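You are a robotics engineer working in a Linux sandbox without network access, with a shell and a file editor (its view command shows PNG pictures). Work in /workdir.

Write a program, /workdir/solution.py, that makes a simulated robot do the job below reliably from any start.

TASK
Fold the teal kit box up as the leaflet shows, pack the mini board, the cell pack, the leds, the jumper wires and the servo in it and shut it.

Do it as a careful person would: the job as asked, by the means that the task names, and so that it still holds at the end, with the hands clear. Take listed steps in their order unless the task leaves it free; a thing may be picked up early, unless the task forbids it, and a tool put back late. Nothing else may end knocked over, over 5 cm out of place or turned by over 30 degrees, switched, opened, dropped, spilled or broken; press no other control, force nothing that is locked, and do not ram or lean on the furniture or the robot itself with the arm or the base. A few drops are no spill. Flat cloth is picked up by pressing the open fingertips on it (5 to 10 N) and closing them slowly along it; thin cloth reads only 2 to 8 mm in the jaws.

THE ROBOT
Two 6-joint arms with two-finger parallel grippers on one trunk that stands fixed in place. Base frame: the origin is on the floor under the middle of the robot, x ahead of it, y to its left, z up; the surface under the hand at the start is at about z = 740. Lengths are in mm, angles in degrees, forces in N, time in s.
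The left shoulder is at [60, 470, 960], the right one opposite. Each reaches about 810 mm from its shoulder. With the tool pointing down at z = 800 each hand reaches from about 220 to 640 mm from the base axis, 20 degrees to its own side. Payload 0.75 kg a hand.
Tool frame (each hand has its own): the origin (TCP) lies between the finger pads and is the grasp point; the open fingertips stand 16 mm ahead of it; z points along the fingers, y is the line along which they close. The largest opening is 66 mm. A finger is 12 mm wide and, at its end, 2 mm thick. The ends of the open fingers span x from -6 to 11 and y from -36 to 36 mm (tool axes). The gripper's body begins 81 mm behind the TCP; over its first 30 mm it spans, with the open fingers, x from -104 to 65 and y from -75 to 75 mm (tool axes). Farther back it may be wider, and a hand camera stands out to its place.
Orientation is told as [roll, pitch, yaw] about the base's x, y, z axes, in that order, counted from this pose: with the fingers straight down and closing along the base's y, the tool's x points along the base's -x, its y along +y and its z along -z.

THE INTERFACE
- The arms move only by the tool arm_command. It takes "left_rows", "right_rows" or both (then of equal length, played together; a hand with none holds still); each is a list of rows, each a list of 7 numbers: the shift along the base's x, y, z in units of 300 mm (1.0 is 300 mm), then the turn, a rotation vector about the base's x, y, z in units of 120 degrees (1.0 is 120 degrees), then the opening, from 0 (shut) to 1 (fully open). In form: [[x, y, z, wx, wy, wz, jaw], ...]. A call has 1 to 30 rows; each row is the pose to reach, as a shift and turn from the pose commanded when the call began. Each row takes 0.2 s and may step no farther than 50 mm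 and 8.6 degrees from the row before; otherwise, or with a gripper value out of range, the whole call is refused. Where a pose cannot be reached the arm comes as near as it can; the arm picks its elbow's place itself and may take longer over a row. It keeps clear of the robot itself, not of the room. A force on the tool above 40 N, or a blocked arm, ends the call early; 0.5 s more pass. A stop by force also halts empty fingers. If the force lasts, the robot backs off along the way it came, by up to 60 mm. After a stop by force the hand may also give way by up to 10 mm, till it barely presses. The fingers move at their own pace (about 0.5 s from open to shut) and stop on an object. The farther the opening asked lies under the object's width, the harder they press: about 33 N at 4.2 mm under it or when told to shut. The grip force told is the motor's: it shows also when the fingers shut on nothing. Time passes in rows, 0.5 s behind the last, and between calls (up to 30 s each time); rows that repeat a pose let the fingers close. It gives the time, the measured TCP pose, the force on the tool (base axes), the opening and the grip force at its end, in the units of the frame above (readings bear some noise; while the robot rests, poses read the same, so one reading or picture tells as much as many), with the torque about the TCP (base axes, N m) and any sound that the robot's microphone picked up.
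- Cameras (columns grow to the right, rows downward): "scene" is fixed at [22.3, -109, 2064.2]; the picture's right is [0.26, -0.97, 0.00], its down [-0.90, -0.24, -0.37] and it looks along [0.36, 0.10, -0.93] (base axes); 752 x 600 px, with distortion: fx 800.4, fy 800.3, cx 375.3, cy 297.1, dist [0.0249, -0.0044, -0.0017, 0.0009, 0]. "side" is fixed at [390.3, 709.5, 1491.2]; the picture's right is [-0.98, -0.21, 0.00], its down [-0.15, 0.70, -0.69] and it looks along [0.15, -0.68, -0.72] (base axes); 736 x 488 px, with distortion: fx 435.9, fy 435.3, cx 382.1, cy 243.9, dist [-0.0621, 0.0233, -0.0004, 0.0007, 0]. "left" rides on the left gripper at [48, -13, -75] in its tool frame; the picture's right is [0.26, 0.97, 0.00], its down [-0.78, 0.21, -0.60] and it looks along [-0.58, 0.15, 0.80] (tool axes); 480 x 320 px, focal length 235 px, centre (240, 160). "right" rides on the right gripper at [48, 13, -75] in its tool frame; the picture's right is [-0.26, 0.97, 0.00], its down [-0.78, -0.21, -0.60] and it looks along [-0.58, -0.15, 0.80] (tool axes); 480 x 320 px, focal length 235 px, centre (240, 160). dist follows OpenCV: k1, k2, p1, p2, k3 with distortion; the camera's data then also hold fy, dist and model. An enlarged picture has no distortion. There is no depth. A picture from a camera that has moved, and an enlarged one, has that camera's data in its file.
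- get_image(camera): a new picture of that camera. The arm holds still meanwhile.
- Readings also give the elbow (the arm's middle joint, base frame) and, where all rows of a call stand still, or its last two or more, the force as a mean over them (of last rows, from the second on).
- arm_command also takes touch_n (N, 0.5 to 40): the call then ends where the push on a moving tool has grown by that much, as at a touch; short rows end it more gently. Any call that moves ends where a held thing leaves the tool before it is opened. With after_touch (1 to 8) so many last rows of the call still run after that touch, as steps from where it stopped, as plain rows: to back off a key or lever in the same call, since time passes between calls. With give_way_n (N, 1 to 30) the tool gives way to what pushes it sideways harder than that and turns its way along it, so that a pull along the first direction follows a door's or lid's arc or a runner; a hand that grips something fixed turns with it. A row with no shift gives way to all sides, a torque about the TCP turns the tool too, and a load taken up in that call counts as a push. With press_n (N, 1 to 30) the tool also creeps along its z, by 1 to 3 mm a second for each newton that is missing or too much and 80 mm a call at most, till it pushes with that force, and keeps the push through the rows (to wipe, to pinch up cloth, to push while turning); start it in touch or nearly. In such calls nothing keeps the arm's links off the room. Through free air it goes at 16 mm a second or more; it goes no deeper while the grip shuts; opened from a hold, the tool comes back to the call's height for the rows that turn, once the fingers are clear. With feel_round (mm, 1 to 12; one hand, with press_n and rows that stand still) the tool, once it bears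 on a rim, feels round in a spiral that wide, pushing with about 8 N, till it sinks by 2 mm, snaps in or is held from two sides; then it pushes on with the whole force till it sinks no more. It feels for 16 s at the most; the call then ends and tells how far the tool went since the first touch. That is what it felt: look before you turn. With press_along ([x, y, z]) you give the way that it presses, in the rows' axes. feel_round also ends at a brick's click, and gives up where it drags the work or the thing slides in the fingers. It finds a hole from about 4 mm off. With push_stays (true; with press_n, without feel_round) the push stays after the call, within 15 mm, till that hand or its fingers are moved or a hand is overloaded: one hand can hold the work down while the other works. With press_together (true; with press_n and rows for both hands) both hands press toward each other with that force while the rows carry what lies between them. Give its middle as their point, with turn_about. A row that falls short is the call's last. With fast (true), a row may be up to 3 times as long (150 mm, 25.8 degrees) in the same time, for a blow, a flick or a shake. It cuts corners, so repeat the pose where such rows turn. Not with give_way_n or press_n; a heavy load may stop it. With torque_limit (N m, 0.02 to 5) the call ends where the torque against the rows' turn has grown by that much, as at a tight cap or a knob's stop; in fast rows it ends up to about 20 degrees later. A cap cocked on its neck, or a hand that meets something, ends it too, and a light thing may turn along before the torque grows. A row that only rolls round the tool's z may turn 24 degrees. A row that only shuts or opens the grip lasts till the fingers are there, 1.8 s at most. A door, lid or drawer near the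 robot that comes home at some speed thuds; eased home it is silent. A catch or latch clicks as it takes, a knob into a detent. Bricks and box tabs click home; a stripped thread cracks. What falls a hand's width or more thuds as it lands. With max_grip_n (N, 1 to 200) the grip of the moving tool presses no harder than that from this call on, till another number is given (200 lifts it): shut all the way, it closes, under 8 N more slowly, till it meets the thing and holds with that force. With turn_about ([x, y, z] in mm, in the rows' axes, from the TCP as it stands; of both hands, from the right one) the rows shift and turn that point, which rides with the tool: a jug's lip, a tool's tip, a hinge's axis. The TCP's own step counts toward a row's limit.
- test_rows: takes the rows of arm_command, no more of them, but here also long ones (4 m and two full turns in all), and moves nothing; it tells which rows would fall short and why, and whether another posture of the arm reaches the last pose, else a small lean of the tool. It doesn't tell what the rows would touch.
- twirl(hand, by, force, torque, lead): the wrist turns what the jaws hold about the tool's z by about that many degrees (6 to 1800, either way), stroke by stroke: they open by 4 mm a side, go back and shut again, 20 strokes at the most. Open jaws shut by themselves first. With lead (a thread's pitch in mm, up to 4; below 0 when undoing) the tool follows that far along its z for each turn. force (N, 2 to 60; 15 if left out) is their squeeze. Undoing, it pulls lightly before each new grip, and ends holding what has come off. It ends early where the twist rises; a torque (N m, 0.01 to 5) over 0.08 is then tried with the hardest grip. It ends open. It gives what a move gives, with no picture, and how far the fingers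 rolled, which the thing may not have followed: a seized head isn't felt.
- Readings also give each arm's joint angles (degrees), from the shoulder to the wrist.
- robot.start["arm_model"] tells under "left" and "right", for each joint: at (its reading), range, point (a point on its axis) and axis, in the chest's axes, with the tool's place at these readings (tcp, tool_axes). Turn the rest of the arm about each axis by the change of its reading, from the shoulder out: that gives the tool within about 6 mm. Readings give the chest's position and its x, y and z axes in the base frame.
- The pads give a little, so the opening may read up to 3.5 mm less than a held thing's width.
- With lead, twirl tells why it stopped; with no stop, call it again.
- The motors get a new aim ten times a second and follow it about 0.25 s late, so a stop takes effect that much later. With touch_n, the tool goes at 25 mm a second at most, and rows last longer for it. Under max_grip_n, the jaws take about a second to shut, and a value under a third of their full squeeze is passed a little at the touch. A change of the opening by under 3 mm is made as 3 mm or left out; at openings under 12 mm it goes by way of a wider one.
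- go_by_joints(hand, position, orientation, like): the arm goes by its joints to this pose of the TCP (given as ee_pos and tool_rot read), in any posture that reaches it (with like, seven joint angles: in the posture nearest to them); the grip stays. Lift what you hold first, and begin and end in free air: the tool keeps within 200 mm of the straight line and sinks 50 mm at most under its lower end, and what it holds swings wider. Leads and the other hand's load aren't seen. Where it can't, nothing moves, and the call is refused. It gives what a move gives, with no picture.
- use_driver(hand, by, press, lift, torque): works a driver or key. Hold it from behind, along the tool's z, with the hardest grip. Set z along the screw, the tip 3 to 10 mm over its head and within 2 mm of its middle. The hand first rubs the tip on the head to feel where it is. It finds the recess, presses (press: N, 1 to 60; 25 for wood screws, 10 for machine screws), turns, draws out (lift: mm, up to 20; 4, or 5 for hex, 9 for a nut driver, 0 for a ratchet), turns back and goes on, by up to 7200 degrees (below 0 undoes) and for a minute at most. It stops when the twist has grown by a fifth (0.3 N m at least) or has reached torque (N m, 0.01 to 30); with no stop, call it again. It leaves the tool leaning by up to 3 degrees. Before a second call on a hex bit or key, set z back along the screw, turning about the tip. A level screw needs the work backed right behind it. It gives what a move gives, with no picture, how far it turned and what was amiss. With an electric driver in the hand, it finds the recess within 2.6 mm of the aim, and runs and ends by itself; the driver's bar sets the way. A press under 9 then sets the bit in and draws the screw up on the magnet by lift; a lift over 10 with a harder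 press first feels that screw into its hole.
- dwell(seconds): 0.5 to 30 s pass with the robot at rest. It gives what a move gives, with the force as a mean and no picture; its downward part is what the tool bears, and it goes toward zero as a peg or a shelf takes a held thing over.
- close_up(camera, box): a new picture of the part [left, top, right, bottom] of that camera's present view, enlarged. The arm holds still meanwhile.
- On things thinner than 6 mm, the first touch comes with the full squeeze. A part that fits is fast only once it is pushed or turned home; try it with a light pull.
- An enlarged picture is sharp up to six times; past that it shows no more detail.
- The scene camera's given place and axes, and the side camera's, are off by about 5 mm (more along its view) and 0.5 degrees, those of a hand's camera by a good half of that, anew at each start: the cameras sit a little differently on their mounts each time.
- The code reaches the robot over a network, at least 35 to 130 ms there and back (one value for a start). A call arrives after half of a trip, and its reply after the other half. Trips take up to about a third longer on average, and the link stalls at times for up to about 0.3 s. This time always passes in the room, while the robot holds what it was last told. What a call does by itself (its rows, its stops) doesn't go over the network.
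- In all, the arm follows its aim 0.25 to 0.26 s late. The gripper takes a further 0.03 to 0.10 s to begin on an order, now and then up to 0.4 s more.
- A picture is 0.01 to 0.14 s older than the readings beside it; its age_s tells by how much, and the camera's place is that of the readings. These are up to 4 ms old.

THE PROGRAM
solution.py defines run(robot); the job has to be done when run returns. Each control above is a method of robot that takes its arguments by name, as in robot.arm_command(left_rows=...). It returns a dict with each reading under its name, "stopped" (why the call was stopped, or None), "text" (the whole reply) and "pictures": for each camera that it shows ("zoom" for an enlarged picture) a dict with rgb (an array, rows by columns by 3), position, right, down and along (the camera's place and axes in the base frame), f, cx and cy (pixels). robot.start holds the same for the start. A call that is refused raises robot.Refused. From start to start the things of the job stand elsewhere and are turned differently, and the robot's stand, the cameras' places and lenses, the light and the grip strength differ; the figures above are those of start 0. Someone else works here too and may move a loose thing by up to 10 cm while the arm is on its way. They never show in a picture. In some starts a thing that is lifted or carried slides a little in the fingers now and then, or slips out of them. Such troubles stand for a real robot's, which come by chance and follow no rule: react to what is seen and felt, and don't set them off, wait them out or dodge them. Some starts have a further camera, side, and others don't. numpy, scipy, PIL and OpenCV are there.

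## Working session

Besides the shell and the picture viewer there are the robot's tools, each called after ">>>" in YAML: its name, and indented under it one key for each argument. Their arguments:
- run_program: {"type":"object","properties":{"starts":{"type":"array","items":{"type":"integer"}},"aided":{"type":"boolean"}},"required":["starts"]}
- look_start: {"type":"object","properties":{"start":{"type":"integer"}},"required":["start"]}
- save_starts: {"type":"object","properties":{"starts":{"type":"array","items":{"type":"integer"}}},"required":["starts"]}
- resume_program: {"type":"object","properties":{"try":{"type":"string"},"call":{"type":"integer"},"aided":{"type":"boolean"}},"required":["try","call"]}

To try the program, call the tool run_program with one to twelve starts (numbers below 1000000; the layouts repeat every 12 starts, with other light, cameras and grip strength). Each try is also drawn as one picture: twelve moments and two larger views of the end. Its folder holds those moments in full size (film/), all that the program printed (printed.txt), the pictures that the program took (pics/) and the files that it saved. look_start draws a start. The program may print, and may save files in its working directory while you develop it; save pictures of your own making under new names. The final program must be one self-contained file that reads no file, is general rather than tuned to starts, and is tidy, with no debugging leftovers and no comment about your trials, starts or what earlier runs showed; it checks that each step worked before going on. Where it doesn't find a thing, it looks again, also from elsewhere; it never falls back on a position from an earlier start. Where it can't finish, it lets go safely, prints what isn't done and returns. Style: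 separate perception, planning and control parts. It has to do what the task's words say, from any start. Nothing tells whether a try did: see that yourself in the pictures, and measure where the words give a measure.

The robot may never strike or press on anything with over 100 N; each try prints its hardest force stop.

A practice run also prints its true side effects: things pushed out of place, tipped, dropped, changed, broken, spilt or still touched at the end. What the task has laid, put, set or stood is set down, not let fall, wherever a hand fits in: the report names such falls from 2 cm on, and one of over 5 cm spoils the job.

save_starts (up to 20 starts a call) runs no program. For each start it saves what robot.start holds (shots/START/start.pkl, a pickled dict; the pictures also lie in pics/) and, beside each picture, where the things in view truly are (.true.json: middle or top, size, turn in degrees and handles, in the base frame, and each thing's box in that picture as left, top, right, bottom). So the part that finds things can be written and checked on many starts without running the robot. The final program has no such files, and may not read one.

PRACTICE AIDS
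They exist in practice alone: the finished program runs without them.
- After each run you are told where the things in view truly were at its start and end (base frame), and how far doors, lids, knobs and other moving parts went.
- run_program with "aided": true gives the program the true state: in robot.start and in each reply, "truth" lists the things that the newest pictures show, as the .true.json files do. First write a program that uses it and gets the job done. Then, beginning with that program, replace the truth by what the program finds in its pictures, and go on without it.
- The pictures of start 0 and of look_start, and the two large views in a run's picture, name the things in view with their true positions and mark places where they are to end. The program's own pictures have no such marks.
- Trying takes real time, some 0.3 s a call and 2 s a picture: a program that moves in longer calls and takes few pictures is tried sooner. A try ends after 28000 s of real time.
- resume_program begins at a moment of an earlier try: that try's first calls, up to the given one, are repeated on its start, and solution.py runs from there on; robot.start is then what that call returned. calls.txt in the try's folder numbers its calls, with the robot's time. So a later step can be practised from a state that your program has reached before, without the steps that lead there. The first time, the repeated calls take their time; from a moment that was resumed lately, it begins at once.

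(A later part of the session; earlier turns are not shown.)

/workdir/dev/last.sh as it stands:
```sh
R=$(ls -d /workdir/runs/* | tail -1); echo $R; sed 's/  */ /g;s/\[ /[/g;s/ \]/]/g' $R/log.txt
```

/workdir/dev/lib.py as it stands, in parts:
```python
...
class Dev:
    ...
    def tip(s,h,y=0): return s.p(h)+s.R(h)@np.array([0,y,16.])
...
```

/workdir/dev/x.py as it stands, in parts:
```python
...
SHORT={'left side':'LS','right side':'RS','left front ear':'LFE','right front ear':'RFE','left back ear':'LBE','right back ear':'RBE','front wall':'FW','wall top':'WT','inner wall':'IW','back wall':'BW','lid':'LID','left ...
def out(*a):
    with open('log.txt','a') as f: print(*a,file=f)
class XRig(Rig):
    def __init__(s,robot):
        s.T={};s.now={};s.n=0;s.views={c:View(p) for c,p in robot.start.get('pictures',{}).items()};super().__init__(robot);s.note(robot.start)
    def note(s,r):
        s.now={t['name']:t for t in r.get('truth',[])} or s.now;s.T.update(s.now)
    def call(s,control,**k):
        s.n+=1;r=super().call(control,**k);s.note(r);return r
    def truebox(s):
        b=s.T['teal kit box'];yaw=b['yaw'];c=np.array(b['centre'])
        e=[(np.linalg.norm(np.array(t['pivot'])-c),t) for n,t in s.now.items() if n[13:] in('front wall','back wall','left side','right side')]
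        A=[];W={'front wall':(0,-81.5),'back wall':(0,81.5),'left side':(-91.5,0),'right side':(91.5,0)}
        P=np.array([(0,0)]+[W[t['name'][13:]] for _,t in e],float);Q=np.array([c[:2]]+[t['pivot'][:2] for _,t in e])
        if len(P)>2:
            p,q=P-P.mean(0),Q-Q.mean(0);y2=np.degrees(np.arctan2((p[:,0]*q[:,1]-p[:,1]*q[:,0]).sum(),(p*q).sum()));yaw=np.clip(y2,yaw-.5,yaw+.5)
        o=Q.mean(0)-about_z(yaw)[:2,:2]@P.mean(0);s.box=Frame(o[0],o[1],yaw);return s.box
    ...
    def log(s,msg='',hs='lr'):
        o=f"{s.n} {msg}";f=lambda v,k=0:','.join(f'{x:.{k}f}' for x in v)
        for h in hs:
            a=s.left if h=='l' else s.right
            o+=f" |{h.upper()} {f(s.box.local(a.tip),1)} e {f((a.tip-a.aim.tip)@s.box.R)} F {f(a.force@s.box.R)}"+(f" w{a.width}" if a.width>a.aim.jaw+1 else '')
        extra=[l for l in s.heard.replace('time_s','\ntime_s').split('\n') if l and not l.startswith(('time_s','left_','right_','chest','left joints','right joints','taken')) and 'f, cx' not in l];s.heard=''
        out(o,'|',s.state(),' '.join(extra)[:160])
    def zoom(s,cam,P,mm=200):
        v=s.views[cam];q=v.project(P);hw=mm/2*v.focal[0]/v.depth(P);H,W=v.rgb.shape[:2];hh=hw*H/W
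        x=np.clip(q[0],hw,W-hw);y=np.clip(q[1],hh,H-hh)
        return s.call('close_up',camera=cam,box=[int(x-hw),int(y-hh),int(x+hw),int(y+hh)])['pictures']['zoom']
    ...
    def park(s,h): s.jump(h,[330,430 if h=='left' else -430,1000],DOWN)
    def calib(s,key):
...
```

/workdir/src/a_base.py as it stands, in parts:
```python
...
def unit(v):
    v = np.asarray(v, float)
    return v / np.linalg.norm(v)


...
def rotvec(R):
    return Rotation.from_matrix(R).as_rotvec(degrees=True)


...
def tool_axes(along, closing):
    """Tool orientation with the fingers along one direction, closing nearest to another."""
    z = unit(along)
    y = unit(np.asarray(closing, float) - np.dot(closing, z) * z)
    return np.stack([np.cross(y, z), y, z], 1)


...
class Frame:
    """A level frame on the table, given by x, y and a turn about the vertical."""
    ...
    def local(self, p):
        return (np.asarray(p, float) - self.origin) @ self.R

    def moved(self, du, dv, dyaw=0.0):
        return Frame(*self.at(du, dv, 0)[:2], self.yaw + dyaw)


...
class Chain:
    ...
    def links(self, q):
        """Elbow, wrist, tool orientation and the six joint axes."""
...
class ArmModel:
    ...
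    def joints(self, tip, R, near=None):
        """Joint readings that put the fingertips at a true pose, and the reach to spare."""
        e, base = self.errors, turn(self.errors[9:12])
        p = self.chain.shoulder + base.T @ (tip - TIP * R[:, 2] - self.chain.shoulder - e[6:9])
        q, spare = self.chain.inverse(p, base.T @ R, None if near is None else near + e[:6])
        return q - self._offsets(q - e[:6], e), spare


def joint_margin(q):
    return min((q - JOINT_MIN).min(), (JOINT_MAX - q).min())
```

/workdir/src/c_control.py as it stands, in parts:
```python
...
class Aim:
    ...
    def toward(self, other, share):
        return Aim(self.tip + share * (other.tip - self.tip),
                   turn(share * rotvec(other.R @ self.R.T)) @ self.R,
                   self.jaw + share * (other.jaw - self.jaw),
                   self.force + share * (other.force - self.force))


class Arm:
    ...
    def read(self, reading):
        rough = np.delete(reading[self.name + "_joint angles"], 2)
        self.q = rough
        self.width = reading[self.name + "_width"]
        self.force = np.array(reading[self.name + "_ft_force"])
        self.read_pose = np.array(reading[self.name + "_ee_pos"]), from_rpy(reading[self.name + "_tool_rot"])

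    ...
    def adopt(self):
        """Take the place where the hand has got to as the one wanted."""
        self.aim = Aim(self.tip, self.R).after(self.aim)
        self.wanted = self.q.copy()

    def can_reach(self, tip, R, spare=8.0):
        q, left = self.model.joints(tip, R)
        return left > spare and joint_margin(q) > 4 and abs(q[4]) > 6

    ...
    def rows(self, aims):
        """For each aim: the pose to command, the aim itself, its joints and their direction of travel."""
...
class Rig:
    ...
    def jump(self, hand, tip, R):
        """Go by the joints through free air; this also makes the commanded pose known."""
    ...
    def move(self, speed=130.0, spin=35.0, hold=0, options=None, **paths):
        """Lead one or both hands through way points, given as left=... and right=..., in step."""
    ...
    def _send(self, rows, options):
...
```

View /tmp/a.png

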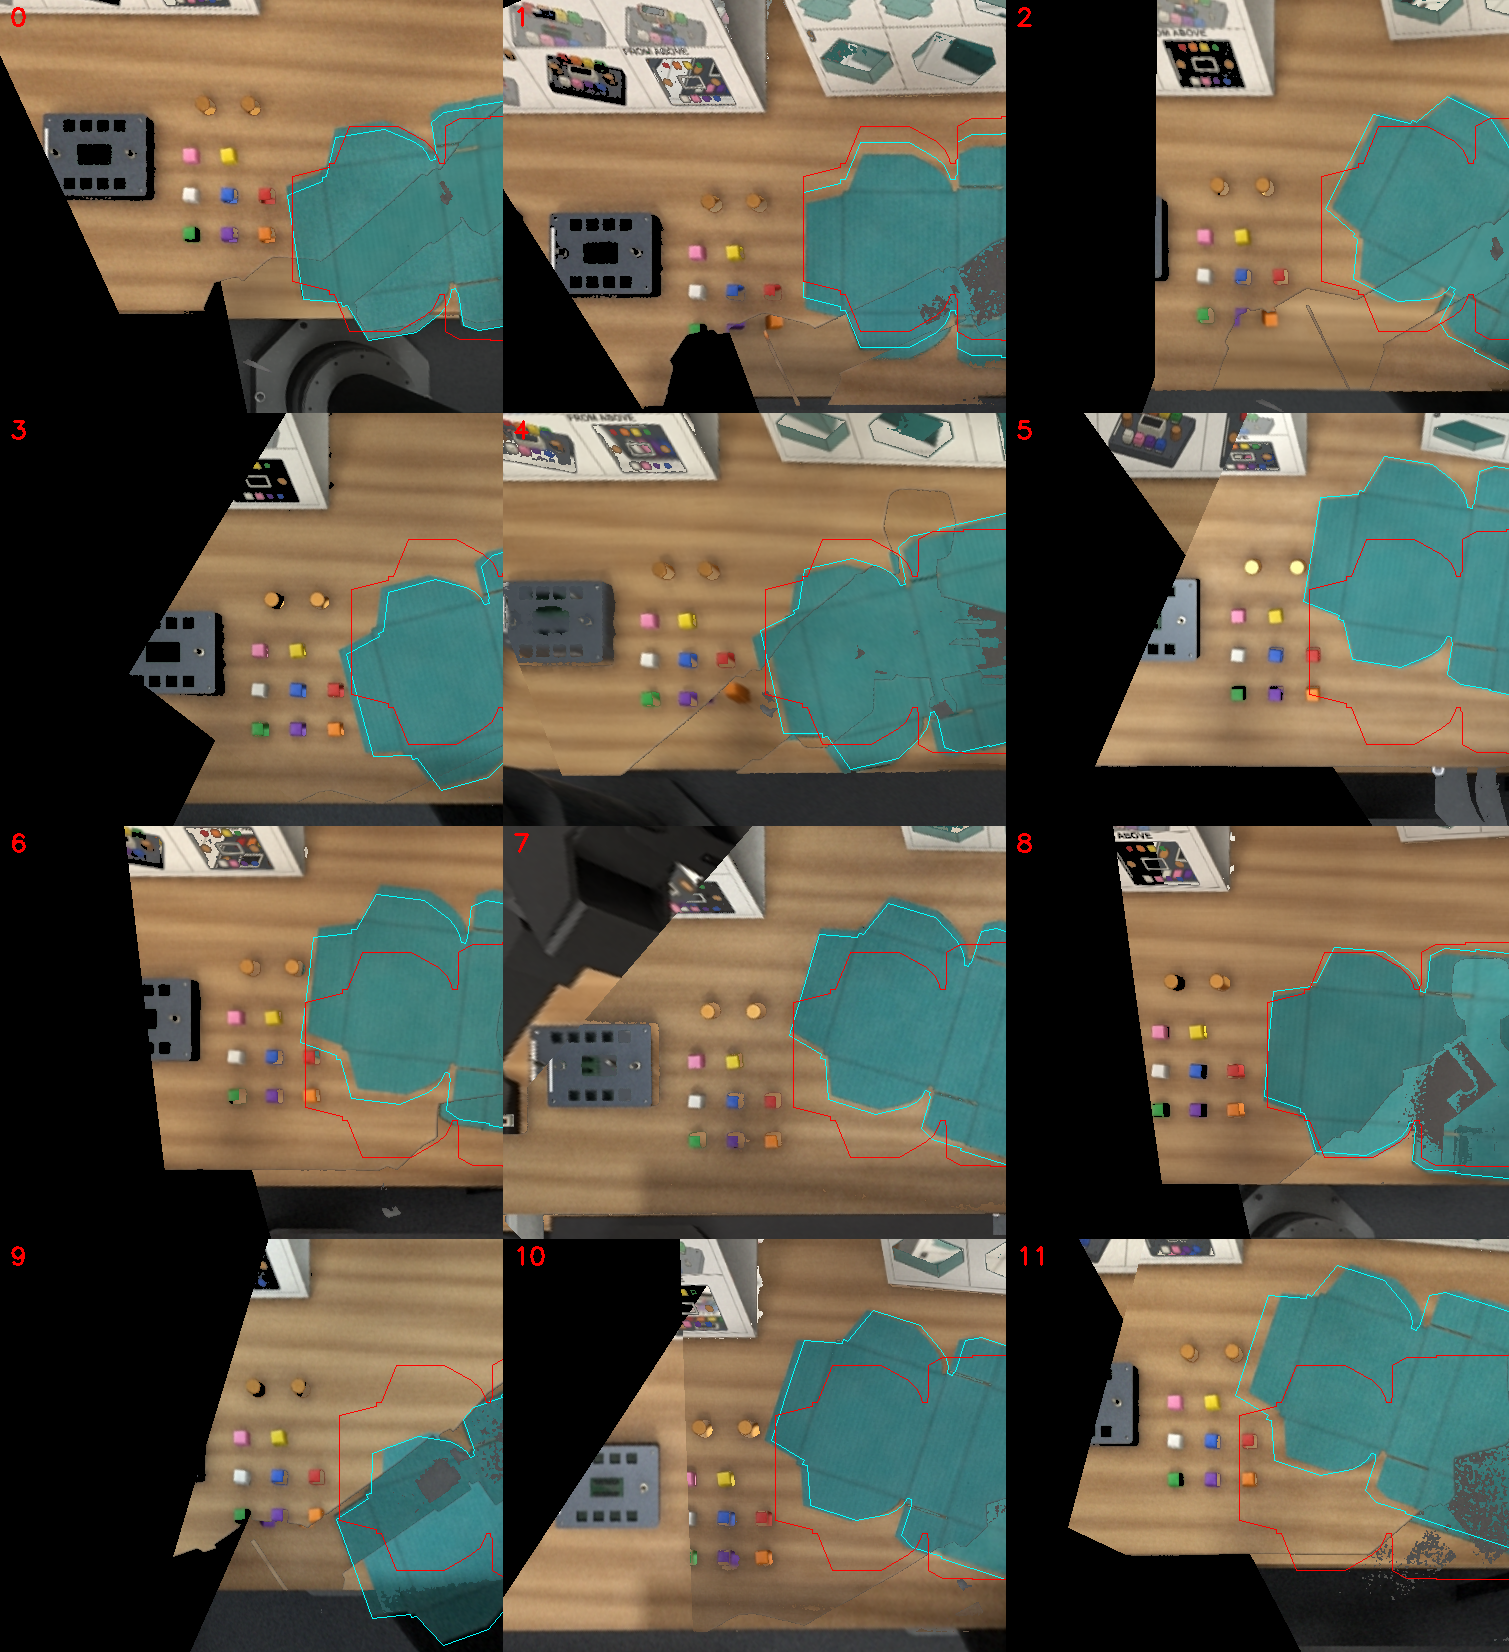

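```bash
cd /workdir
cat > dev/col.py <<'EOF'
"""offline clearance checks"""
import numpy as np
from scipy.spatial import cKDTree
def _box(x0,x1,y0,y1,d0,d1,step=9):
    g=[np.linspace(a,b,max(2,int(abs(b-a)/step)+1)) for a,b in((x0,x1),(y0,y1),(-d0,-d1))]
    P=np.stack(np.meshgrid(*g,indexing='ij'),-1);m=np.ones(P.shape[:3],bool);m[1:-1,1:-1,1:-1]=False
    return P[m]
BODY=np.vstack([_box(-20,20,-73,73,90,120),_box(-28,28,-35,35,120,216),_box(40,58,-22,22,82,100),_box(-112,-60,-25,25,110,160),_box(-60,-20,-25,25,110,130)])
def fingers(jaw,d0=0):
    P=[]
    for d in np.arange(d0,91,5.):
        k=min(d/62,1);xs=np.linspace(-5-17*k,5+22*k,5) if d<=72 else np.linspace(-16,16,4)
        for s in(1,-1):
            for y in(5.5*min(d/70,1),2+min(22*d/55,23)): P+=[(x,s*(jaw/2+y),-d) for x in xs]
    return np.array(P)
def hand(tip,R,jaw,d0=0): return tip+np.vstack([fingers(jaw,d0),BODY])@R.T
def forearm(el,wr):
    a=(wr-el)/np.linalg.norm(wr-el);b=np.cross(a,[0,0,1.]);b/=np.linalg.norm(b);c=np.cross(a,b)
    return np.array([el+(wr-el)*s+(28 if s>.5 else 40)*(b*np.cos(t)+c*np.sin(t)) for s in np.linspace(0,1.07,22) for t in np.arange(8)*np.pi/4])
def gap(A,B): return cKDTree(A).query(B)[0].min()
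def platform(P): return np.hypot(np.maximum(P[:,0]-170,0),np.maximum(P[:,2]-830,0)).min()
EOF
python3 - <<'EOF'
s=open('/workdir/dev/x.py').read()
s=s.replace("    def zoom(s,cam","""    def _send(s,rows,options):
        if DRY:
            import col
            n=len(next(iter(rows.values())))
            for i in range(n):
                C={}
                for h,a in s.arms.items():
                    aim,q=(rows[h][i][1],rows[h][i][2]) if h in rows else (a.aim,a.wanted)
                    el,wr,_,_=a.model.chain.links(q);C[h]=np.vstack([col.hand(aim.tip,aim.R,aim.jaw),col.forearm(el,wr)])
                    if h in rows:
                        B=col.hand(aim.tip,aim.R,aim.jaw,20)
                        for k,v in(('plat',col.platform(C[h])),('table',B[:,2].min()-740),('reach',a.model.joints(aim.tip,aim.R,q)[1]),('lim',joint_margin(q)),('q5',abs(q[4])),('leaf',(600+(C[h][:,2]-740)*.53-C[h][:,0]).min())):
                            s.worst[h[0]+k]=min(s.worst.get(h[0]+k,999),v)
                s.worst['hands']=min(s.worst.get('hands',999),col.gap(C['left'],C['right']))
        super()._send(rows,options)
    def zoom(s,cam""")
s=s.replace("s.T={};s.now={};","s.worst={};s.T={};s.now={};")
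s=s.replace("        o=f\"{s.n} {msg}\";","""        if DRY:
            lim={'plat':35,'table':6,'reach':15,'lim':8,'q5':10,'leaf':20,'ands':35}
            out(msg,' '.join(f'{k}={v:.0f}' for k,v in s.worst.items() if v<lim[k[1:]]));s.worst={};return
        o=f\"{s.n} {msg}\";""")
s=s.replace("def out(*a):","DRY=os.getcwd()=='/tmp/dry'\ndef out(*a):")
s=s.replace("    def truebox(s):\n","    def truebox(s):\n        if DRY and hasattr(s,'box'): return s.box\n")
open('/workdir/dev/x.py','w').write(s)
EOF
cat > dev/fold.py <<'EOF'
from x import *
def lean(B,u,v,closing):
    """Tool axes with the hand leaning so many degrees toward +u and +v, closing along an azimuth."""
    return tool_axes(-B.dir(np.tan(np.radians(u)),np.tan(np.radians(v)),1),B.dir(cos(closing),sin(closing),0))
def corner(R): return 5*abs(R[2,0])+2*abs(R[2,1])
def other(h): return 'left' if h=='right' else 'right'
def go(d,h,P,R,jaw=0,safe=130):
    """Up, across and down to P."""
    a=d.arms[h];z=max(TABLE+safe,P[2]);up=a.aim.tip.copy();up[2]=max(up[2],z)
    d.move(**{h:Aim(up,force=0)})
    over=np.r_[P[:2],z]
    try: a.rows([a.aim.toward(Aim(over,R,jaw,0),k) for k in np.linspace(0,1,20)]);ok=np.linalg.norm(rotvec(R@a.aim.R.T))<100
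    except Trouble: ok=False
    if not ok: d.jump(h,over,R)
    d.move(speed=200,spin=40,**{h:[Aim(over,R,jaw),Aim(P)]})
def hold(d,h,B,u,v,R,force=14):
    go(d,h,B.at(u,v,14+corner(R)),R)
    d.move(speed=30,**{h:[Aim(B.at(u,v,corner(R)+1.5)),Aim(force=-force*Z)]})
def settle(d,*hands):
    pass
def drag(d,B,goal):
    pts={'left':(0,200),'right':(0,-165)}
    for h,(u,v) in pts.items(): hold(d,h,B,u,v,lean(B,-8,12 if h=='left' else -15,0 if h=='left' else 180),7)
    d.log('drag hold');B=d.truebox()
    for G in goal:
        loc={h:B.local(d.arms[h].tip) for h in pts}
        for h in pts: d.arms[h].adopt()
        path={h:[] for h in pts}
        for h in pts:
            T=G.at(loc[h]);f=unit(T-d.arms[h].tip)*3.5-7*Z
            path[h]=[Aim(force=f),Aim(T)]
        d.move(speed=60,**path);d.log('dragged');B=d.truebox();out(B.origin,B.yaw)
    for h in pts: d.arms[h].adopt()
    d.move(**{h:[Aim(force=0),Aim(d.arms[h].tip+40*Z)] for h in pts});B=d.truebox();out(B.origin,B.yaw)
    return B
def side_wall(d,B,s,top=120):
    """s=-1 near wall (right hand), s=+1 far wall (left hand)."""
    h='left' if s>0 else 'right';o=other(h);a=d.arms[h];inw=B.dir(-s,0,0)
    hold(d,o,B,-25*s,-25*s,lean(B,0,-22*s,180 if s>0 else 0),16);d.log('hold',o[0]);B=d.truebox();inw=B.dir(-s,0,0)
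    v=45*s;closing=0 if s>0 else 180
    for side in range(8,50,2):
        R=lean(B,5*s,side*s,closing)
        if a.can_reach(B.at(125*s,v,0),R,12) and a.can_reach(B.at(40*s,v,45),R,12): break
    out('side lean',side)
    off=R[:,1]*np.sign(R[:,1]@inw)*33+Z*corner(R)
    E=B.at(149.5*s,v,0)
    go(d,h,E-inw*7+Z*10+off,R,66)
    d.move(speed=30,**{h:Aim(E-inw*7-Z*4+off)});d.log(f'touch {B.local(a.tip-off)}',h[0])
    N=9
    d.move(speed=25,**{h:Aim(E-Z*2+off,force=inw*4)});a.adopt()
    d.move(**{h:Aim(force=inw*N-Z),o:Aim(force=-inw*N*.7-16*Z)});d.log(f'push {B.local(a.tip-off)}',h[0])
    p=a.tip;path=[]
    for t in range(4,46,4):
        ft=min(t,20)*.27
        path.append(Aim(p+inw*58*(1-cos(t))+Z*58*sin(t),force=inw*(N*cos(t)+ft*sin(t))+Z*(-N*sin(t)+ft*cos(t))))
    d.move(**{h:path});d.log('pass1',h[0])
    d.move(**{h:[Aim(a.aim.tip-inw*10,force=0),Aim(a.aim.tip-inw*32)],o:Aim(force=-14*Z)});d.log('free',h[0]);B=d.truebox()
    d.move(**{h:[Aim(B.at(165*s,v,45),jaw=0),Aim(B.at(162*s,v,8))]},hold=1);d.log('low',h[0])
    path=[];hp=[]
    for t in list(range(24,top,8))+[top]:
        f=min(5.5,(t-20)*.2);over=np.interp(t,[20,90,120],[7,8,4]);low=np.interp(t,[20,90,120],[14,17,10])
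        F=inw*f*(1 if t<90 else sin(t))+Z*f*(.3*cos(t) if t<90 else cos(t))
        path.append(Aim(B.at((91.5+58*cos(t)+over)*s if t<=90 else (91.5+(58-low)*cos(t)+over)*s,v,(1.5+58*sin(t)-low) if t<=90 else 3+(58-low)*sin(t)),force=F));hp.append(Aim(force=-inw*f*.7-14*Z))
    d.move(**{h:path,o:hp});d.log('pass2',h[0])
    d.move(**{h:[Aim(B.at(115*s,v,45),force=0),Aim(B.at(120*s,v,90))],o:Aim(force=-10*Z)},speed=80);d.log('free',h[0])
    return d.truebox()
def release(d,h,up=100):
    a=d.arms[h];a.adopt();d.move(**{h:[Aim(force=0),Aim(a.tip-a.R[:,2]*up)]})
EOF
cat > solution.py <<'EOF'
import sys; sys.path.insert(0,'/workdir/dev')
from fold import *
@experiment
def run(d):
    d.calib(6); B=d.truebox()
    G=Frame(415,15,0)
    B=drag(d,B,[B.moved(0,-40),G,G])
    if DRY: B=d.box=G
    d.move(right=Aim(B.at(-130,-100,130)))
    B=side_wall(d,B,-1)
    release(d,'left');d.move(left=Aim(B.at(130,120,130)))
    B=side_wall(d,B,1)
    release(d,'right');d.park('left');d.park('right');d.log('end')
EOF
python3 dev/dry.py 6; cat /tmp/dry/log.txt
```

```text
dry ok
drag hold 
dragged ltable=2 rtable=-1
[460.2  51.  740. ] -6.802625442282889
dragged ltable=-10 rtable=-10
[460.2  51.  740. ] -6.802625442282889
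dragged ltable=-16 rtable=-17
[460.2  51.  740. ] -6.802625442282889
[460.2  51.  740. ] -6.802625442282889
hold ltable=-20 rtable=-22 hands=15
side lean 8
touch [-160.6  -48.6  -11.6] 
push [-108.8  -59.7   -3.5] 
pass1 hands=18
free hands=18
low rplat=1
pass2 rplat=12 hands=9
free hands=22
hold ltable=-10
side lean 26
touch [154.4  42.1  -8.6] llim=5 lleaf=17
push [106.5  15.1  -6.4] llim=6
pass1 hands=10
free hands=10
ERR B.at(162*s,v,8))]},hold=1);d.log('low',h[0])
    ~~~~~~^^^^^^^^^^^^^^^^^^^^^^^^^^^^^^^^^^^^^^^^^^^^^^^^^^^^^^^^^^^^^^^^^
  File "/workdir/src/c_control.py", line 131, in move
    rows = self._within_limits({h: self.arms[h].rows(fine[h]) for h in paths})
                                   ~~~~~~~~~~~~~~~~~^^^^^^^^^
  File "/workdir/src/c_control.py", line 82, in rows
    raise Trouble(f"the {self.name} hand cannot reach {np.round(aim.tip)}")
x.Trouble: the left hand cannot reach [561.  53. 783.]
```

```bash
cd /workdir; python3 - <<'EOF'
s=open('/workdir/dev/x.py').read()
s=s.replace("        super()._send(rows,options)\n","        super()._send(rows,options)\n")
s=s.replace("s.n+=1;r=super().call(control,**k);s.note(r);return r","""s.n+=1;r=super().call(control,**k);s.note(r)
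        if DRY:
            for h,a in s.arms.items(): a.q=q6(k['like']) if k.get('hand')==h else a.wanted
        return r""")
s=s.replace("        super()._send(rows,options)\n","        super()._send(rows,options)\n        if DRY:\n            for a in s.arms.values(): a.q=a.wanted\n")
s=s.replace("DRY=os","q6=lambda q:np.delete(q,2)\nDRY=os")
open('/workdir/dev/x.py','w').write(s)
s=open('/workdir/dev/fold.py').read()
s=s.replace("lean(B,0,-22*s,180 if s>0 else 0),16)","lean(B,0,-22*s,0 if s>0 else 180),16)")
a=s.index("    d.move(**{h:[Aim(a.aim.tip-inw*10,force=0)");b=s.index("    return d.truebox()\ndef release")
s=s[:a]+'''    d.move(**{h:[Aim(a.aim.tip-inw*8,force=0),Aim(E-inw*5+Z*32+off)],o:Aim(force=-14*Z)});d.log('free',h[0]);B=d.truebox()
    d.move(**{h:Aim(B.at(154*s,v,6)+off)});d.log('low',h[0])
    path=[];hp=[];y=R[:,1]*np.sign(R[:,1]@inw)
    for t in list(range(24,top,8))+[top]:
        f=min(5.5,(t-20)*.2);low=np.interp(t,[20,90,120],[14,16,12]);jaw=np.interp(t,[50,100],[66,40])
        F=inw*f*(1 if t<90 else sin(t))+Z*f*(.3*cos(t) if t<90 else cos(t))
        P=B.at((93+58*cos(t))*s,v,1.5+58*sin(t)-low) if t<=90 else B.at((93+(58-low)*cos(t))*s,v,2+(58-low)*sin(t))
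        path.append(Aim(P+y*jaw/2+Z*corner(R),jaw=jaw,force=F));hp.append(Aim(force=-inw*f*.7-14*Z))
    d.move(**{h:path,o:hp});d.log('pass2',h[0])
    d.move(**{h:[Aim(B.at(85*s,v,52),force=0),Aim(B.at(85*s,v,90))],o:Aim(force=-10*Z)},speed=80);d.log('free',h[0])
'''+s[b:]
s=s.replace("if a.can_reach(B.at(125*s,v,0),R,12)","if a.can_reach(B.at(124*s,v,0),R,12) and a.can_reach(B.at(124*s,v,60),R,5)")
s=s.replace("go(d,h,E-inw*7+Z*10+off,R,66)","go(d,h,E-inw*7+Z*10+off,R,66,80)")
open('/workdir/dev/fold.py','w').write(s)
EOF
python3 dev/dry.py 6; cat /tmp/dry/log.txt
```

```text
dry ok
drag hold 
dragged 
[460.2  51.  740. ] -6.802625442282889
dragged 
[460.2  51.  740. ] -6.802625442282889
dragged 
[460.2  51.  740. ] -6.802625442282889
[460.2  51.  740. ] -6.802625442282889
hold 
side lean 8
touch [-156.5  -45.    -4. ] 
push [-149.5  -45.    -2. ] 
pass1 
free 
low 
pass2 hands=27
free 
hold 
side lean 26
touch [156.5  45.   -4. ] llim=5 lleaf=17
push [149.5  45.   -2. ] llim=6
pass1 llim=8
free 
low llim=7
pass2 
free 
end 
```

>>> run_program:
  starts: [6]
  aided: true

```text
start 6: the program ran to its end; ended at 83 s after 47 calls; force stops 0; side effects: none; picture: runs/021_start6/film.png
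truly, at the start (base frame, mm): teal kit box middle [460.0, 51.0, 741.0], turned -7.0 degrees; mini board middle [296.0, -380.0, 748.0], turned -113.0 degrees; teal kit box inside top [460.0, 53.0, 743.0], turned -7.0 degrees; cell pack middle [621.0, -249.0, 748.0], turned -58.0 degrees; leds middle [452.0, -369.0, 748.0], turned 60.0 degrees; jumper wires middle [614.0, -359.0, 748.0], turned -109.0 degrees; servo middle [320.0, -274.0, 749.0], turned 125.0 degrees; teal kit box left side middle [340.0, 65.0, 741.0], turned to 0.0 degrees (shut 90.0, open 0.0); teal kit box left front ear middle [328.0, -42.0, 741.0], turned to -0.0 degrees (shut 90.0, open 0.0); teal kit box left back ear middle [353.0, 172.0, 741.0], turned to 0.0 degrees (shut 90.0, open 0.0); teal kit box front wall middle [447.0, -59.0, 741.0], turned to -0.0 degrees (shut 90.0, open 0.0); teal kit box wall top middle [443.0, -91.0, 741.0], turned to -0.0 degrees (shut 90.0, open 0.0); teal kit box inner wall middle [440.0, -123.0, 741.0], turned to -0.0 degrees (shut 90.0, open 0.0); teal kit box back wall middle [473.0, 161.0, 741.0], turned to -0.0 degrees (shut 90.0, open 0.0); teal kit box left lid wing middle [377.0, 282.0, 741.0], turned to 0.0 degrees (shut 90.0, open 0.0); teal kit box right side middle [580.0, 37.0, 741.0], turned to -0.0 degrees (shut 90.0, open 0.0)
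truly, at the end (base frame, mm): teal kit box middle [412.0, 16.0, 742.0], turned 3.0 degrees; mini board middle [296.0, -380.0, 748.0], turned -113.0 degrees; teal kit box inside top [412.0, 18.0, 743.0], turned 3.0 degrees; cell pack middle [621.0, -249.0, 748.0], turned -58.0 degrees; leds middle [452.0, -369.0, 748.0], turned 60.0 degrees; jumper wires middle [614.0, -359.0, 748.0], turned -109.0 degrees; servo middle [320.0, -274.0, 749.0], turned 125.0 degrees; purple keycap middle [345.0, 442.0, 746.0], turned -92.0 degrees; orange keycap middle [345.0, 392.0, 746.0], turned -87.0 degrees; green keycap middle [345.0, 492.0, 746.0], turned -88.0 degrees; blue keycap middle [397.0, 442.0, 746.0], turned -94.0 degrees; red keycap middle [397.0, 392.0, 746.0], turned -90.0 degrees; white keycap middle [397.0, 492.0, 746.0], turned -96.0 degrees; yellow keycap middle [449.0, 442.0, 746.0], turned -83.0 degrees; teal kit box lid flap middle [393.0, 333.0, 742.0], turned to 0.3 degrees (shut 90.0, open 0.0); pink keycap middle [449.0, 492.0, 746.0], turned -89.0 degrees
truly, parts that move: teal kit box left side turns from 90 (shut) to 0 (open) degrees: 0 at the start, 0 to 118.4 on the way, 59.1 at the end; teal kit box left front ear turns from 90 (shut) to 0 (open) degrees: -0 at the start, -0 to 0.1 on the way, 0.1 at the end; teal kit box left back ear turns from 90 (shut) to 0 (open) degrees: 0 at the start, 0 to 0.1 on the way, 0.1 at the end; teal kit box front wall turns from 90 (shut) to 0 (open) degrees: -0 at the start, -0 to -0 on the way, 0 at the end; teal kit box wall top turns from 90 (shut) to 0 (open) degrees: -0 at the start, -0.1 to -0 on the way, -0.1 at the end; teal kit box inner wall turns from 90 (shut) to 0 (open) degrees: -0 at the start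, -0 to 0.1 on the way, 0.1 at the end; teal kit box back wall turns from 90 (shut) to 0 (open) degrees: -0 at the start, -0 to 0.1 on the way, -0 at the end; teal kit box left lid wing turns from 90 (shut) to 0 (open) degrees: 0 at the start, 0 to 0.2 on the way, 0.2 at the end
```

```bash
cd /workdir; sh dev/last.sh
```

```text
/workdir/runs/021_start6
8 drag hold |L 1.0,199.8,4.8 e 1,-0,2 F -1,2,18 |R -2.6,-167.1,2.3 e -3,-2,-1 F -5,-7,19 | box 1,0,2 y0 t0 
9 dragged |L 5.9,166.7,4.6 e 4,7,-0 F -5,8,15 |R -7.1,-205.5,2.7 e -1,2,0 F 3,8,6 | box 2,-31,2 y-1 t0 
[459. 20. 740.] -7.7335980990228625
10 dragged |L -68.9,188.0,4.6 e 0,3,-0 F 8,0,6 |R -26.0,-185.4,2.6 e -1,-1,-0 F 6,3,6 | box -35,-9,2 y6 t0 
[423.3 16.3 740.] -2.459043990104621
11 dragged |L -32.7,196.9,4.8 e -0,1,0 F 9,-2,5 |R -9.4,-178.9,2.4 e -1,-0,-0 F 4,6,6 | box -6,-2,2 y1 t0 
[416.7 15. 740.] -1.0479766460064828
[416. 14.7 740.] -0.7029804227355815
17 hold |L 24.8,24.9,2.5 e -0,-0,-1 F 2,1,27 | box 1,-2,1 y-0 t0 
side lean 8
20 touch [-158.5 -48.4 -1.6] |R -125.6,-48.7,2.1 e -2,-3,2 F -3,-9,14 | box 0,-0,1 y-0 t0 
22 push [-147.3 -47. -2.2] |R -114.4,-47.4,1.5 e 5,-1,-1 F -12,-6,3 | box 0,-0,1 y-0 t0 
23 pass1 |R -99.3,-48.8,39.5 e -1,-1,-2 F -11,-3,-0 | box 0,-0,1 y1 t0 LS=41 
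24 free |R -123.1,-46.1,34.2 e -1,-1,-1 F 3,7,-3 | box 0,-0,1 y1 t0 LS=16 
25 low |R -123.7,-48.4,7.4 e -3,-3,-2 F -1,-1,2 | box -0,0,1 y0 t0 LS=16 
26 pass2 |R -48.8,-46.0,43.0 e 1,-1,-1 F -8,-5,2 | box 1,0,1 y0 t0 LS=118 
27 free |R -86.1,-46.8,85.2 e -1,-2,-5 F -1,-1,-3 | box 1,0,1 y0 t0 LS=59 
33 hold |R -25.1,-25.4,1.5 e -0,-0,-2 F 0,-1,23 | box -1,0,1 y0 t0 LS=59 
side lean 28
37 touch [158.4 45.7 0.8] |L 125.5,46.9,5.5 e 2,1,5 F -11,9,8 | box -0,-0,1 y0 t0 LS=59 
39 push [151.6 44.8 1.4] |L 118.7,46.0,6.2 e -2,-1,-1 F 11,-0,3 | box -0,-0,1 y0 t0 LS=59 
40 pass1 |L 102.4,53.9,35.2 e -0,8,-11 F 18,-5,-2 | box -4,3,1 y3 t0 LS=59 RS=31 
41 free |L 121.0,49.2,35.5 e -1,3,-1 F -10,6,3 | box -4,3,1 y3 t0 LS=59 RS=9 
42 low |L 119.6,48.2,6.1 e -2,0,-5 F 10,-7,-3 | box -0,0,1 y0 t0 LS=59 RS=9 
43 pass2 |L 46.6,49.1,37.3 e -3,2,-8 F 10,-6,-3 | box -1,1,1 y0 t0 LS=59 RS=129 
44 free |L 85.7,48.0,83.1 e 1,3,-7 F -1,-0,-3 | box -1,1,1 y0 t0 LS=59 RS=64 
47 end |L -56.2,415.9,255.2 e -0,1,-0 F 5,-0,0 |R -107.3,-438.9,255.8 e 0,0,0 F 4,1,2 | box -0,-1,2 y-0 t0 
```

```bash
cd /workdir
python3 - <<'EOF'
s=open('/workdir/dev/fold.py').read()
a=s.index("    path=[];hp=[];y=");b=s.index("    return d.truebox()\ndef release")
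s=s[:a]+'''    y=R[:,1]*np.sign(R[:,1]@inw)
    def at(t,f):
        low=np.interp(t,[20,90,120],[14,16,12]);jaw=np.interp(t,[50,100,140],[66,40,30])
        F=inw*f*(1 if t<90 else sin(t))+Z*f*(.3*cos(t) if t<90 else cos(t))
        P=B.at((93+58*cos(t))*s,v,1.5+58*sin(t)-low) if t<=90 else B.at((91.5+1.5*sin(t)+(58-low)*cos(t))*s,v,1.5-1.5*cos(t)+(58-low)*sin(t))
        return Aim(P+y*jaw/2+Z*corner(R),jaw=jaw,force=F),Aim(force=-inw*(F@inw)*.7-14*Z)
    def sweep(ts,fs):
        p=[at(t,f) for t,f in zip(ts,fs)];d.move(**{h:[x[0] for x in p],o:[x[1] for x in p]})
    need=lambda t:np.minimum(.1*(.44*t+8),(t-20)*.1)
    ts=np.linspace(24,150,16);sweep(ts,need(ts));d.log('pass2',h[0])
    for t in(160,170,178): sweep([t],[need(t)]);d.log('pass2',h[0])
    sweep([178],[13]);d.log('press',h[0])
    ts=np.linspace(170,75,10);sweep(ts,np.maximum(0,(ts-90)*.1));d.log('back',h[0])
    d.move(**{h:Aim(a.aim.tip+Z*45),o:Aim(force=-10*Z)});d.log('free',h[0])
'''+s[b:]
s=s.replace("hold(d,o,B,-25*s,-25*s,","hold(d,o,B,-40*s,-25*s,").replace("v=45*s;","v=40*s;")
s=s.replace("a.can_reach(B.at(124*s,v,0),R,12) and a.can_reach(B.at(124*s,v,60),R,5)","a.can_reach(B.at(124*s,v,0),R,22) and a.can_reach(B.at(124*s,v,60),R,5)")
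s=s.replace("lean(B,0,-22*s,","lean(B,-8*s,-22*s,")
open('/workdir/dev/fold.py','w').write(s)
EOF
sed -i 's/G=Frame(415,15,0)/G=Frame(405,15,3)/' solution.py
python3 dev/dry.py 6; tail -n +9 /tmp/dry/log.txt | grep -v ' $'
```

```text
dry ok
side lean 8
touch [-156.5  -40.    -4. ] rplat=32
pass2 hands=25
pass2 hands=17
pass2 hands=9
pass2 hands=3
press hands=3
back hands=6
side lean 20
touch [156.5  40.   -4. ] llim=7
push [149.5  40.   -2. ] llim=8
pass2 hands=35
press hands=35
```

```bash
cd /workdir; sed -i 's/for side in range(8,50,2)/for side in range(20,50,2)/' dev/fold.py; python3 dev/dry.py 6; tail -n +9 /tmp/dry/log.txt | grep -v ' $'
```

```text
dry ok
side lean 20
touch [-156.5  -40.    -4. ] rplat=34
pass2 hands=35
press hands=35
side lean 20
touch [156.5  40.   -4. ] llim=7
push [149.5  40.   -2. ] llim=8
pass2 hands=35
press hands=35
```

>>> run_program:
  starts: [6]
  aided: true

```text
start 6: the program ran to its end; ended at 96 s after 57 calls; force stops 0; side effects: none; picture: runs/022_start6/film.png
truly, at the start (base frame, mm): teal kit box middle [460.0, 51.0, 741.0], turned -7.0 degrees; mini board middle [296.0, -380.0, 748.0], turned -113.0 degrees; teal kit box inside top [460.0, 53.0, 743.0], turned -7.0 degrees; cell pack middle [621.0, -249.0, 748.0], turned -58.0 degrees; leds middle [452.0, -369.0, 748.0], turned 60.0 degrees; jumper wires middle [614.0, -359.0, 748.0], turned -109.0 degrees; servo middle [320.0, -274.0, 749.0], turned 125.0 degrees; teal kit box left side middle [340.0, 65.0, 741.0], turned to 0.0 degrees (shut 90.0, open 0.0); teal kit box left front ear middle [328.0, -42.0, 741.0], turned to -0.0 degrees (shut 90.0, open 0.0); teal kit box left back ear middle [353.0, 172.0, 741.0], turned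 to 0.0 degrees (shut 90.0, open 0.0); teal kit box front wall middle [447.0, -59.0, 741.0], turned to -0.0 degrees (shut 90.0, open 0.0); teal kit box wall top middle [443.0, -91.0, 741.0], turned to -0.0 degrees (shut 90.0, open 0.0); teal kit box inner wall middle [440.0, -123.0, 741.0], turned to -0.0 degrees (shut 90.0, open 0.0); teal kit box back wall middle [473.0, 161.0, 741.0], turned to -0.0 degrees (shut 90.0, open 0.0); teal kit box left lid wing middle [377.0, 282.0, 741.0], turned to 0.0 degrees (shut 90.0, open 0.0); teal kit box right side middle [580.0, 37.0, 741.0], turned to -0.0 degrees (shut 90.0, open 0.0)
truly, at the end (base frame, mm): teal kit box middle [405.0, 17.0, 742.0], turned 4.0 degrees; mini board middle [296.0, -380.0, 748.0], turned -113.0 degrees; teal kit box inside top [404.0, 19.0, 743.0], turned 4.0 degrees; cell pack middle [621.0, -249.0, 748.0], turned -58.0 degrees; leds middle [452.0, -369.0, 748.0], turned 60.0 degrees; jumper wires middle [614.0, -359.0, 748.0], turned -109.0 degrees; servo middle [320.0, -274.0, 749.0], turned 125.0 degrees; purple keycap middle [345.0, 442.0, 746.0], turned -92.0 degrees; orange keycap middle [345.0, 392.0, 746.0], turned -87.0 degrees; green keycap middle [345.0, 492.0, 746.0], turned -88.0 degrees; blue keycap middle [397.0, 442.0, 746.0], turned -94.0 degrees; red keycap middle [397.0, 392.0, 746.0], turned -90.0 degrees; white keycap middle [397.0, 492.0, 746.0], turned -96.0 degrees; teal kit box lid flap middle [380.0, 333.0, 742.0], turned to 0.3 degrees (shut 90.0, open 0.0); yellow keycap middle [449.0, 442.0, 746.0], turned -83.0 degrees; pink keycap middle [449.0, 492.0, 746.0], turned -89.0 degrees
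truly, parts that move: teal kit box left side turns from 90 (shut) to 0 (open) degrees: 0 at the start, 0 to 0.9 on the way, 0.8 at the end; teal kit box left front ear turns from 90 (shut) to 0 (open) degrees: -0 at the start, -0 to -0 on the way, 0 at the end; teal kit box left back ear turns from 90 (shut) to 0 (open) degrees: 0 at the start, 0 to 0.1 on the way, 0.1 at the end; teal kit box front wall turns from 90 (shut) to 0 (open) degrees: -0 at the start, -0 to 0.1 on the way, 0 at the end; teal kit box wall top turns from 90 (shut) to 0 (open) degrees: -0 at the start, -0.1 to -0 on the way, -0.1 at the end; teal kit box inner wall turns from 90 (shut) to 0 (open) degrees: -0 at the start, -0 to 0.1 on the way, 0 at the end; teal kit box back wall turns from 90 (shut) to 0 (open) degrees: -0 at the start, -0.1 to 0.1 on the way, -0 at the end; teal kit box left lid wing turns from 90 (shut) to 0 (open) degrees: 0 at the start, 0 to 0.2 on the way, 0.2 at the end
```

```bash
cd /workdir; sh dev/last.sh | tail -n +9
```

```text
[408. 15.3 740.] 0.7029804227355815
17 hold |L 39.7,25.3,3.1 e -0,0,-0 F 0,1,24 | box 1,-1,1 y0 t0 
side lean 20
20 touch [-159.9 -42.4 -1.4] |R -127.0,-43.3,3.0 e -3,-2,3 F -5,-10,16 | box -0,0,1 y0 t0 
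22 push [-147.2 -40.6 -1.2] |R -114.3,-41.5,3.2 e 1,0,0 F -15,-6,6 | box -0,-1,1 y0 t0 
23 pass1 |R -71.8,-53.9,44.0 e 26,-12,0 F -1,-1,-4 | box 1,-1,1 y0 t0 LS=0.9 
24 free |R -121.5,-41.8,35.9 e 0,-1,-0 F 3,6,-3 | box 1,-1,1 y0 t0 LS=0.9 
25 low |R -122.9,-42.5,9.7 e -2,-2,-1 F 0,0,2 | box 0,-0,1 y-0 t0 LS=0.9 
26 pass2 |R -30.6,-51.7,17.9 e 7,-11,-11 F -6,-5,2 | box 0,-0,1 y-0 t0 LS=0.9 
27 pass2 |R -30.9,-51.9,7.7 e 3,-11,-14 F -4,-5,2 | box 0,-0,1 y-0 t0 LS=0.9 
28 pass2 |R -30.9,-50.6,4.8 e 1,-10,-9 F -8,-10,12 | box 0,-0,1 y-0 t0 LS=0.9 
29 pass2 |R -30.8,-51.0,4.0 e -0,-11,-4 F -9,-13,21 | box 0,-0,1 y-0 t0 LS=0.9 
30 press |R -30.7,-50.7,4.5 e -0,-10,-3 F -12,-15,26 | box 0,-0,1 y-0 t0 LS=0.9 
31 back |R -82.1,-41.3,45.3 e -1,-1,-1 F 5,6,-3 | box 0,-0,1 y-0 t0 LS=0.9 
32 free |R -81.8,-42.2,88.4 e -0,-1,-2 F -1,-1,-3 | box 0,-0,1 y-0 t0 LS=0.9 
38 hold |R -41.1,-24.1,1.2 e -1,1,-2 F -0,1,21 | box -1,-0,1 y-0 t0 LS=0.9 
side lean 24
42 touch [159. 39.6 1.4] |L 126.1,40.7,6.0 e 2,-0,5 F -12,11,8 | box -0,-0,1 y0 t0 LS=0.9 
44 push [149.4 39.2 0.9] |L 116.5,40.2,5.5 e -3,-1,0 F 5,1,0 | box -0,-0,1 y0 t0 LS=0.9 
45 pass1 |L 103.5,48.6,36.9 e 3,8,-9 F 17,-3,-1 | box -3,3,1 y3 t0 LS=0.8 RS=33 
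46 free |L 119.8,44.9,34.0 e -2,4,-3 F -9,6,0 | box -3,3,1 y3 t0 LS=0.8 RS=10 
47 low |L 120.3,43.3,7.9 e -1,1,-3 F 9,-6,-2 | box -0,-0,1 y0 t0 LS=0.8 RS=10 
48 pass2 |L 45.3,44.7,31.8 e 8,4,3 F 7,1,13 | box -1,1,1 y0 t0 LS=0.8 RBE=-9 RFE=-9 RS=140 
49 pass2 |L 45.7,43.7,29.0 e 12,3,7 F 7,-0,19 | box -1,1,1 y0 t0 LS=0.8 RBE=-19 RFE=-19 RS=144 
50 pass2 |L 44.8,42.5,25.7 e 13,1,11 F 5,2,23 | box -1,1,1 y0 t0 LS=0.8 RBE=-28 RFE=-28 RS=148 
51 pass2 |L 45.3,42.5,23.8 e 15,1,16 F -0,5,26 | box -1,1,1 y0 t0 LS=0.8 RBE=-39 RFE=-39 RS=150 
52 press |L 42.6,42.7,18.1 e 12,2,10 F 3,3,26 | box -1,1,1 y0 t0 LS=0.8 RBE=-74 RFE=-75 RS=160 
53 back |L 79.8,43.0,44.9 e -2,1,-1 F -7,5,1 | box -1,2,1 y2 t0 LS=0.8 RBE=-36 RFE=-36 RS=88 
54 free |L 80.5,43.5,86.9 e -1,1,-4 F 1,-0,-3 | box -1,2,1 y2 t0 LS=0.8 RBE=-36 RS=87 
57 end |L -42.1,415.2,255.1 e -0,1,0 F 5,0,1 |R -108.5,-438.1,254.9 e 0,0,0 F 5,0,2 | box -0,-1,2 y-0 t0 
```

```bash
cd /workdir
cat > solution.py <<'EOF'
import sys; sys.path.insert(0,'/workdir/dev')
from fold import *
def ang(d,n): return d.T.get('teal kit box '+n,{}).get('now',0)
@experiment
def run(d):
    d.calib(6); B=d.truebox(); s=-1;h='right';o='left';a=d.right
    hold(d,o,B,40,10,lean(B,8,22,180),16)
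    for lu,side,N,jaw in[(5,8,9,66),(5,20,9,66),(5,20,5,66),(12,20,9,66),(12,20,5,66),(12,30,7,66),(12,8,7,66),(5,-8,7,66),(12,20,7,30),(20,20,7,66)]:
        B=d.truebox();inw=B.dir(1,0,0);R=lean(B,-lu,-side,180)
        off=R[:,1]*np.sign(R[:,1]@inw)*jaw/2+Z*corner(R);E=B.at(-149.5,-30,0)
        if not a.can_reach(E+off,R): continue
        go(d,h,E-inw*7+Z*10+off,R,jaw,40)
        d.move(speed=30,**{h:Aim(E-inw*7-Z*4+off)});t=f'lu{lu} s{side} N{N} j{jaw} touch {B.local(a.tip-off)[2]:.1f}'
        d.move(speed=25,**{h:Aim(E-Z*2+off,force=inw*4)});a.adopt()
        d.move(**{h:Aim(force=inw*N-Z),o:Aim(force=-inw*N*.7-16*Z)});t+=f' push {B.local(a.tip-off)} rot {rotvec(a.R@R.T)@B.R}'
        p=a.tip
        for ts in[(3,6),(9,12),(15,)]:
            d.move(**{h:[Aim(p+inw*58*(1-cos(k))+Z*58*sin(k),force=inw*(N*cos(k)+.1*k*sin(k))+Z*(-N*sin(k)+.1*k*cos(k))) for k in ts]})
            t+=f" | {(a.tip-p)@B.R} {ang(d,'left side'):.1f}"
        out(t)
        d.move(**{h:[Aim(a.aim.tip-inw*8,force=0),Aim(E+Z*25+off),Aim(E+inw*12+Z*12+off),Aim(E+inw*12-Z*2+off),Aim(E+inw*12+Z*22+off)],o:Aim(force=-14*Z)})
EOF
python3 dev/dry.py 6; grep -A9 ERR /tmp/dry/log.txt; wc -l /tmp/dry/log.txt
```

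```text
dry ok
9 /tmp/dry/log.txt
```

>>> run_program:
  starts: [6]
  aided: true

```text
start 6: the program ran to its end; ended at 100 s after 86 calls; force stops 0; side effects: kit box is still touched; picture: runs/023_start6/film.png
truly, at the start (base frame, mm): teal kit box middle [460.0, 51.0, 741.0], turned -7.0 degrees; mini board middle [296.0, -380.0, 748.0], turned -113.0 degrees; teal kit box inside top [460.0, 53.0, 743.0], turned -7.0 degrees; cell pack middle [621.0, -249.0, 748.0], turned -58.0 degrees; leds middle [452.0, -369.0, 748.0], turned 60.0 degrees; jumper wires middle [614.0, -359.0, 748.0], turned -109.0 degrees; servo middle [320.0, -274.0, 749.0], turned 125.0 degrees; teal kit box left side middle [340.0, 65.0, 741.0], turned to 0.0 degrees (shut 90.0, open 0.0); teal kit box left front ear middle [328.0, -42.0, 741.0], turned to -0.0 degrees (shut 90.0, open 0.0); teal kit box left back ear middle [353.0, 172.0, 741.0], turned to 0.0 degrees (shut 90.0, open 0.0); teal kit box front wall middle [447.0, -59.0, 741.0], turned to -0.0 degrees (shut 90.0, open 0.0); teal kit box wall top middle [443.0, -91.0, 741.0], turned to -0.0 degrees (shut 90.0, open 0.0); teal kit box inner wall middle [440.0, -123.0, 741.0], turned to -0.0 degrees (shut 90.0, open 0.0); teal kit box back wall middle [473.0, 161.0, 741.0], turned to -0.0 degrees (shut 90.0, open 0.0); teal kit box left lid wing middle [377.0, 282.0, 741.0], turned to 0.0 degrees (shut 90.0, open 0.0); teal kit box right side middle [580.0, 37.0, 741.0], turned to -0.0 degrees (shut 90.0, open 0.0)
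truly, at the end (base frame, mm): teal kit box middle [463.0, 48.0, 741.0], turned -6.0 degrees; mini board middle [296.0, -380.0, 748.0], turned -113.0 degrees; teal kit box inside top [463.0, 50.0, 743.0], turned -6.0 degrees; cell pack middle [621.0, -249.0, 748.0], turned -58.0 degrees; leds middle [452.0, -369.0, 748.0], turned 60.0 degrees; jumper wires middle [614.0, -359.0, 748.0], turned -109.0 degrees; servo middle [320.0, -274.0, 749.0], turned 125.0 degrees; teal kit box left side middle [343.0, 61.0, 741.0], turned to 0.0 degrees (shut 90.0, open 0.0); teal kit box left front ear middle [332.0, -46.0, 742.0], turned to 0.0 degrees (shut 90.0, open 0.0); teal kit box right side middle [583.0, 36.0, 742.0], turned to 0.1 degrees (shut 90.0, open 0.0); teal kit box back wall middle [475.0, 158.0, 741.0], turned to 0.1 degrees (shut 90.0, open 0.0); teal kit box right back ear middle [594.0, 143.0, 742.0], turned to 0.1 degrees (shut 90.0, open 0.0); teal kit box front wall middle [451.0, -62.0, 742.0], turned to 0.1 degrees (shut 90.0, open 0.0); teal kit box right front ear middle [572.0, -72.0, 742.0], turned to -0.0 degrees (shut 90.0, open 0.0); teal kit box left back ear middle [354.0, 168.0, 742.0], turned to 0.1 degrees (shut 90.0, open 0.0); teal kit box wall top middle [448.0, -94.0, 742.0], turned to -0.0 degrees (shut 90.0, open 0.0)
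truly, parts that move: teal kit box left side turns from 90 (shut) to 0 (open) degrees: 0 at the start, 0 to 9.6 on the way, 0 at the end; teal kit box left front ear turns from 90 (shut) to 0 (open) degrees: -0 at the start, -0 to -0 on the way, 0 at the end; teal kit box left back ear turns from 90 (shut) to 0 (open) degrees: 0 at the start, 0 to 0.1 on the way, 0.1 at the end; teal kit box front wall turns from 90 (shut) to 0 (open) degrees: -0 at the start, -0 to 0.1 on the way, 0.1 at the end; teal kit box wall top turns from 90 (shut) to 0 (open) degrees: -0 at the start, -0 to -0 on the way, -0 at the end; teal kit box inner wall turns from 90 (shut) to 0 (open) degrees: -0 at the start, -0 to -0 on the way, -0 at the end; teal kit box back wall turns from 90 (shut) to 0 (open) degrees: -0 at the start, -0 to 0.1 on the way, 0.1 at the end; teal kit box left lid wing turns from 90 (shut) to 0 (open) degrees: 0 at the start, 0 to 0 on the way, 0 at the end
```

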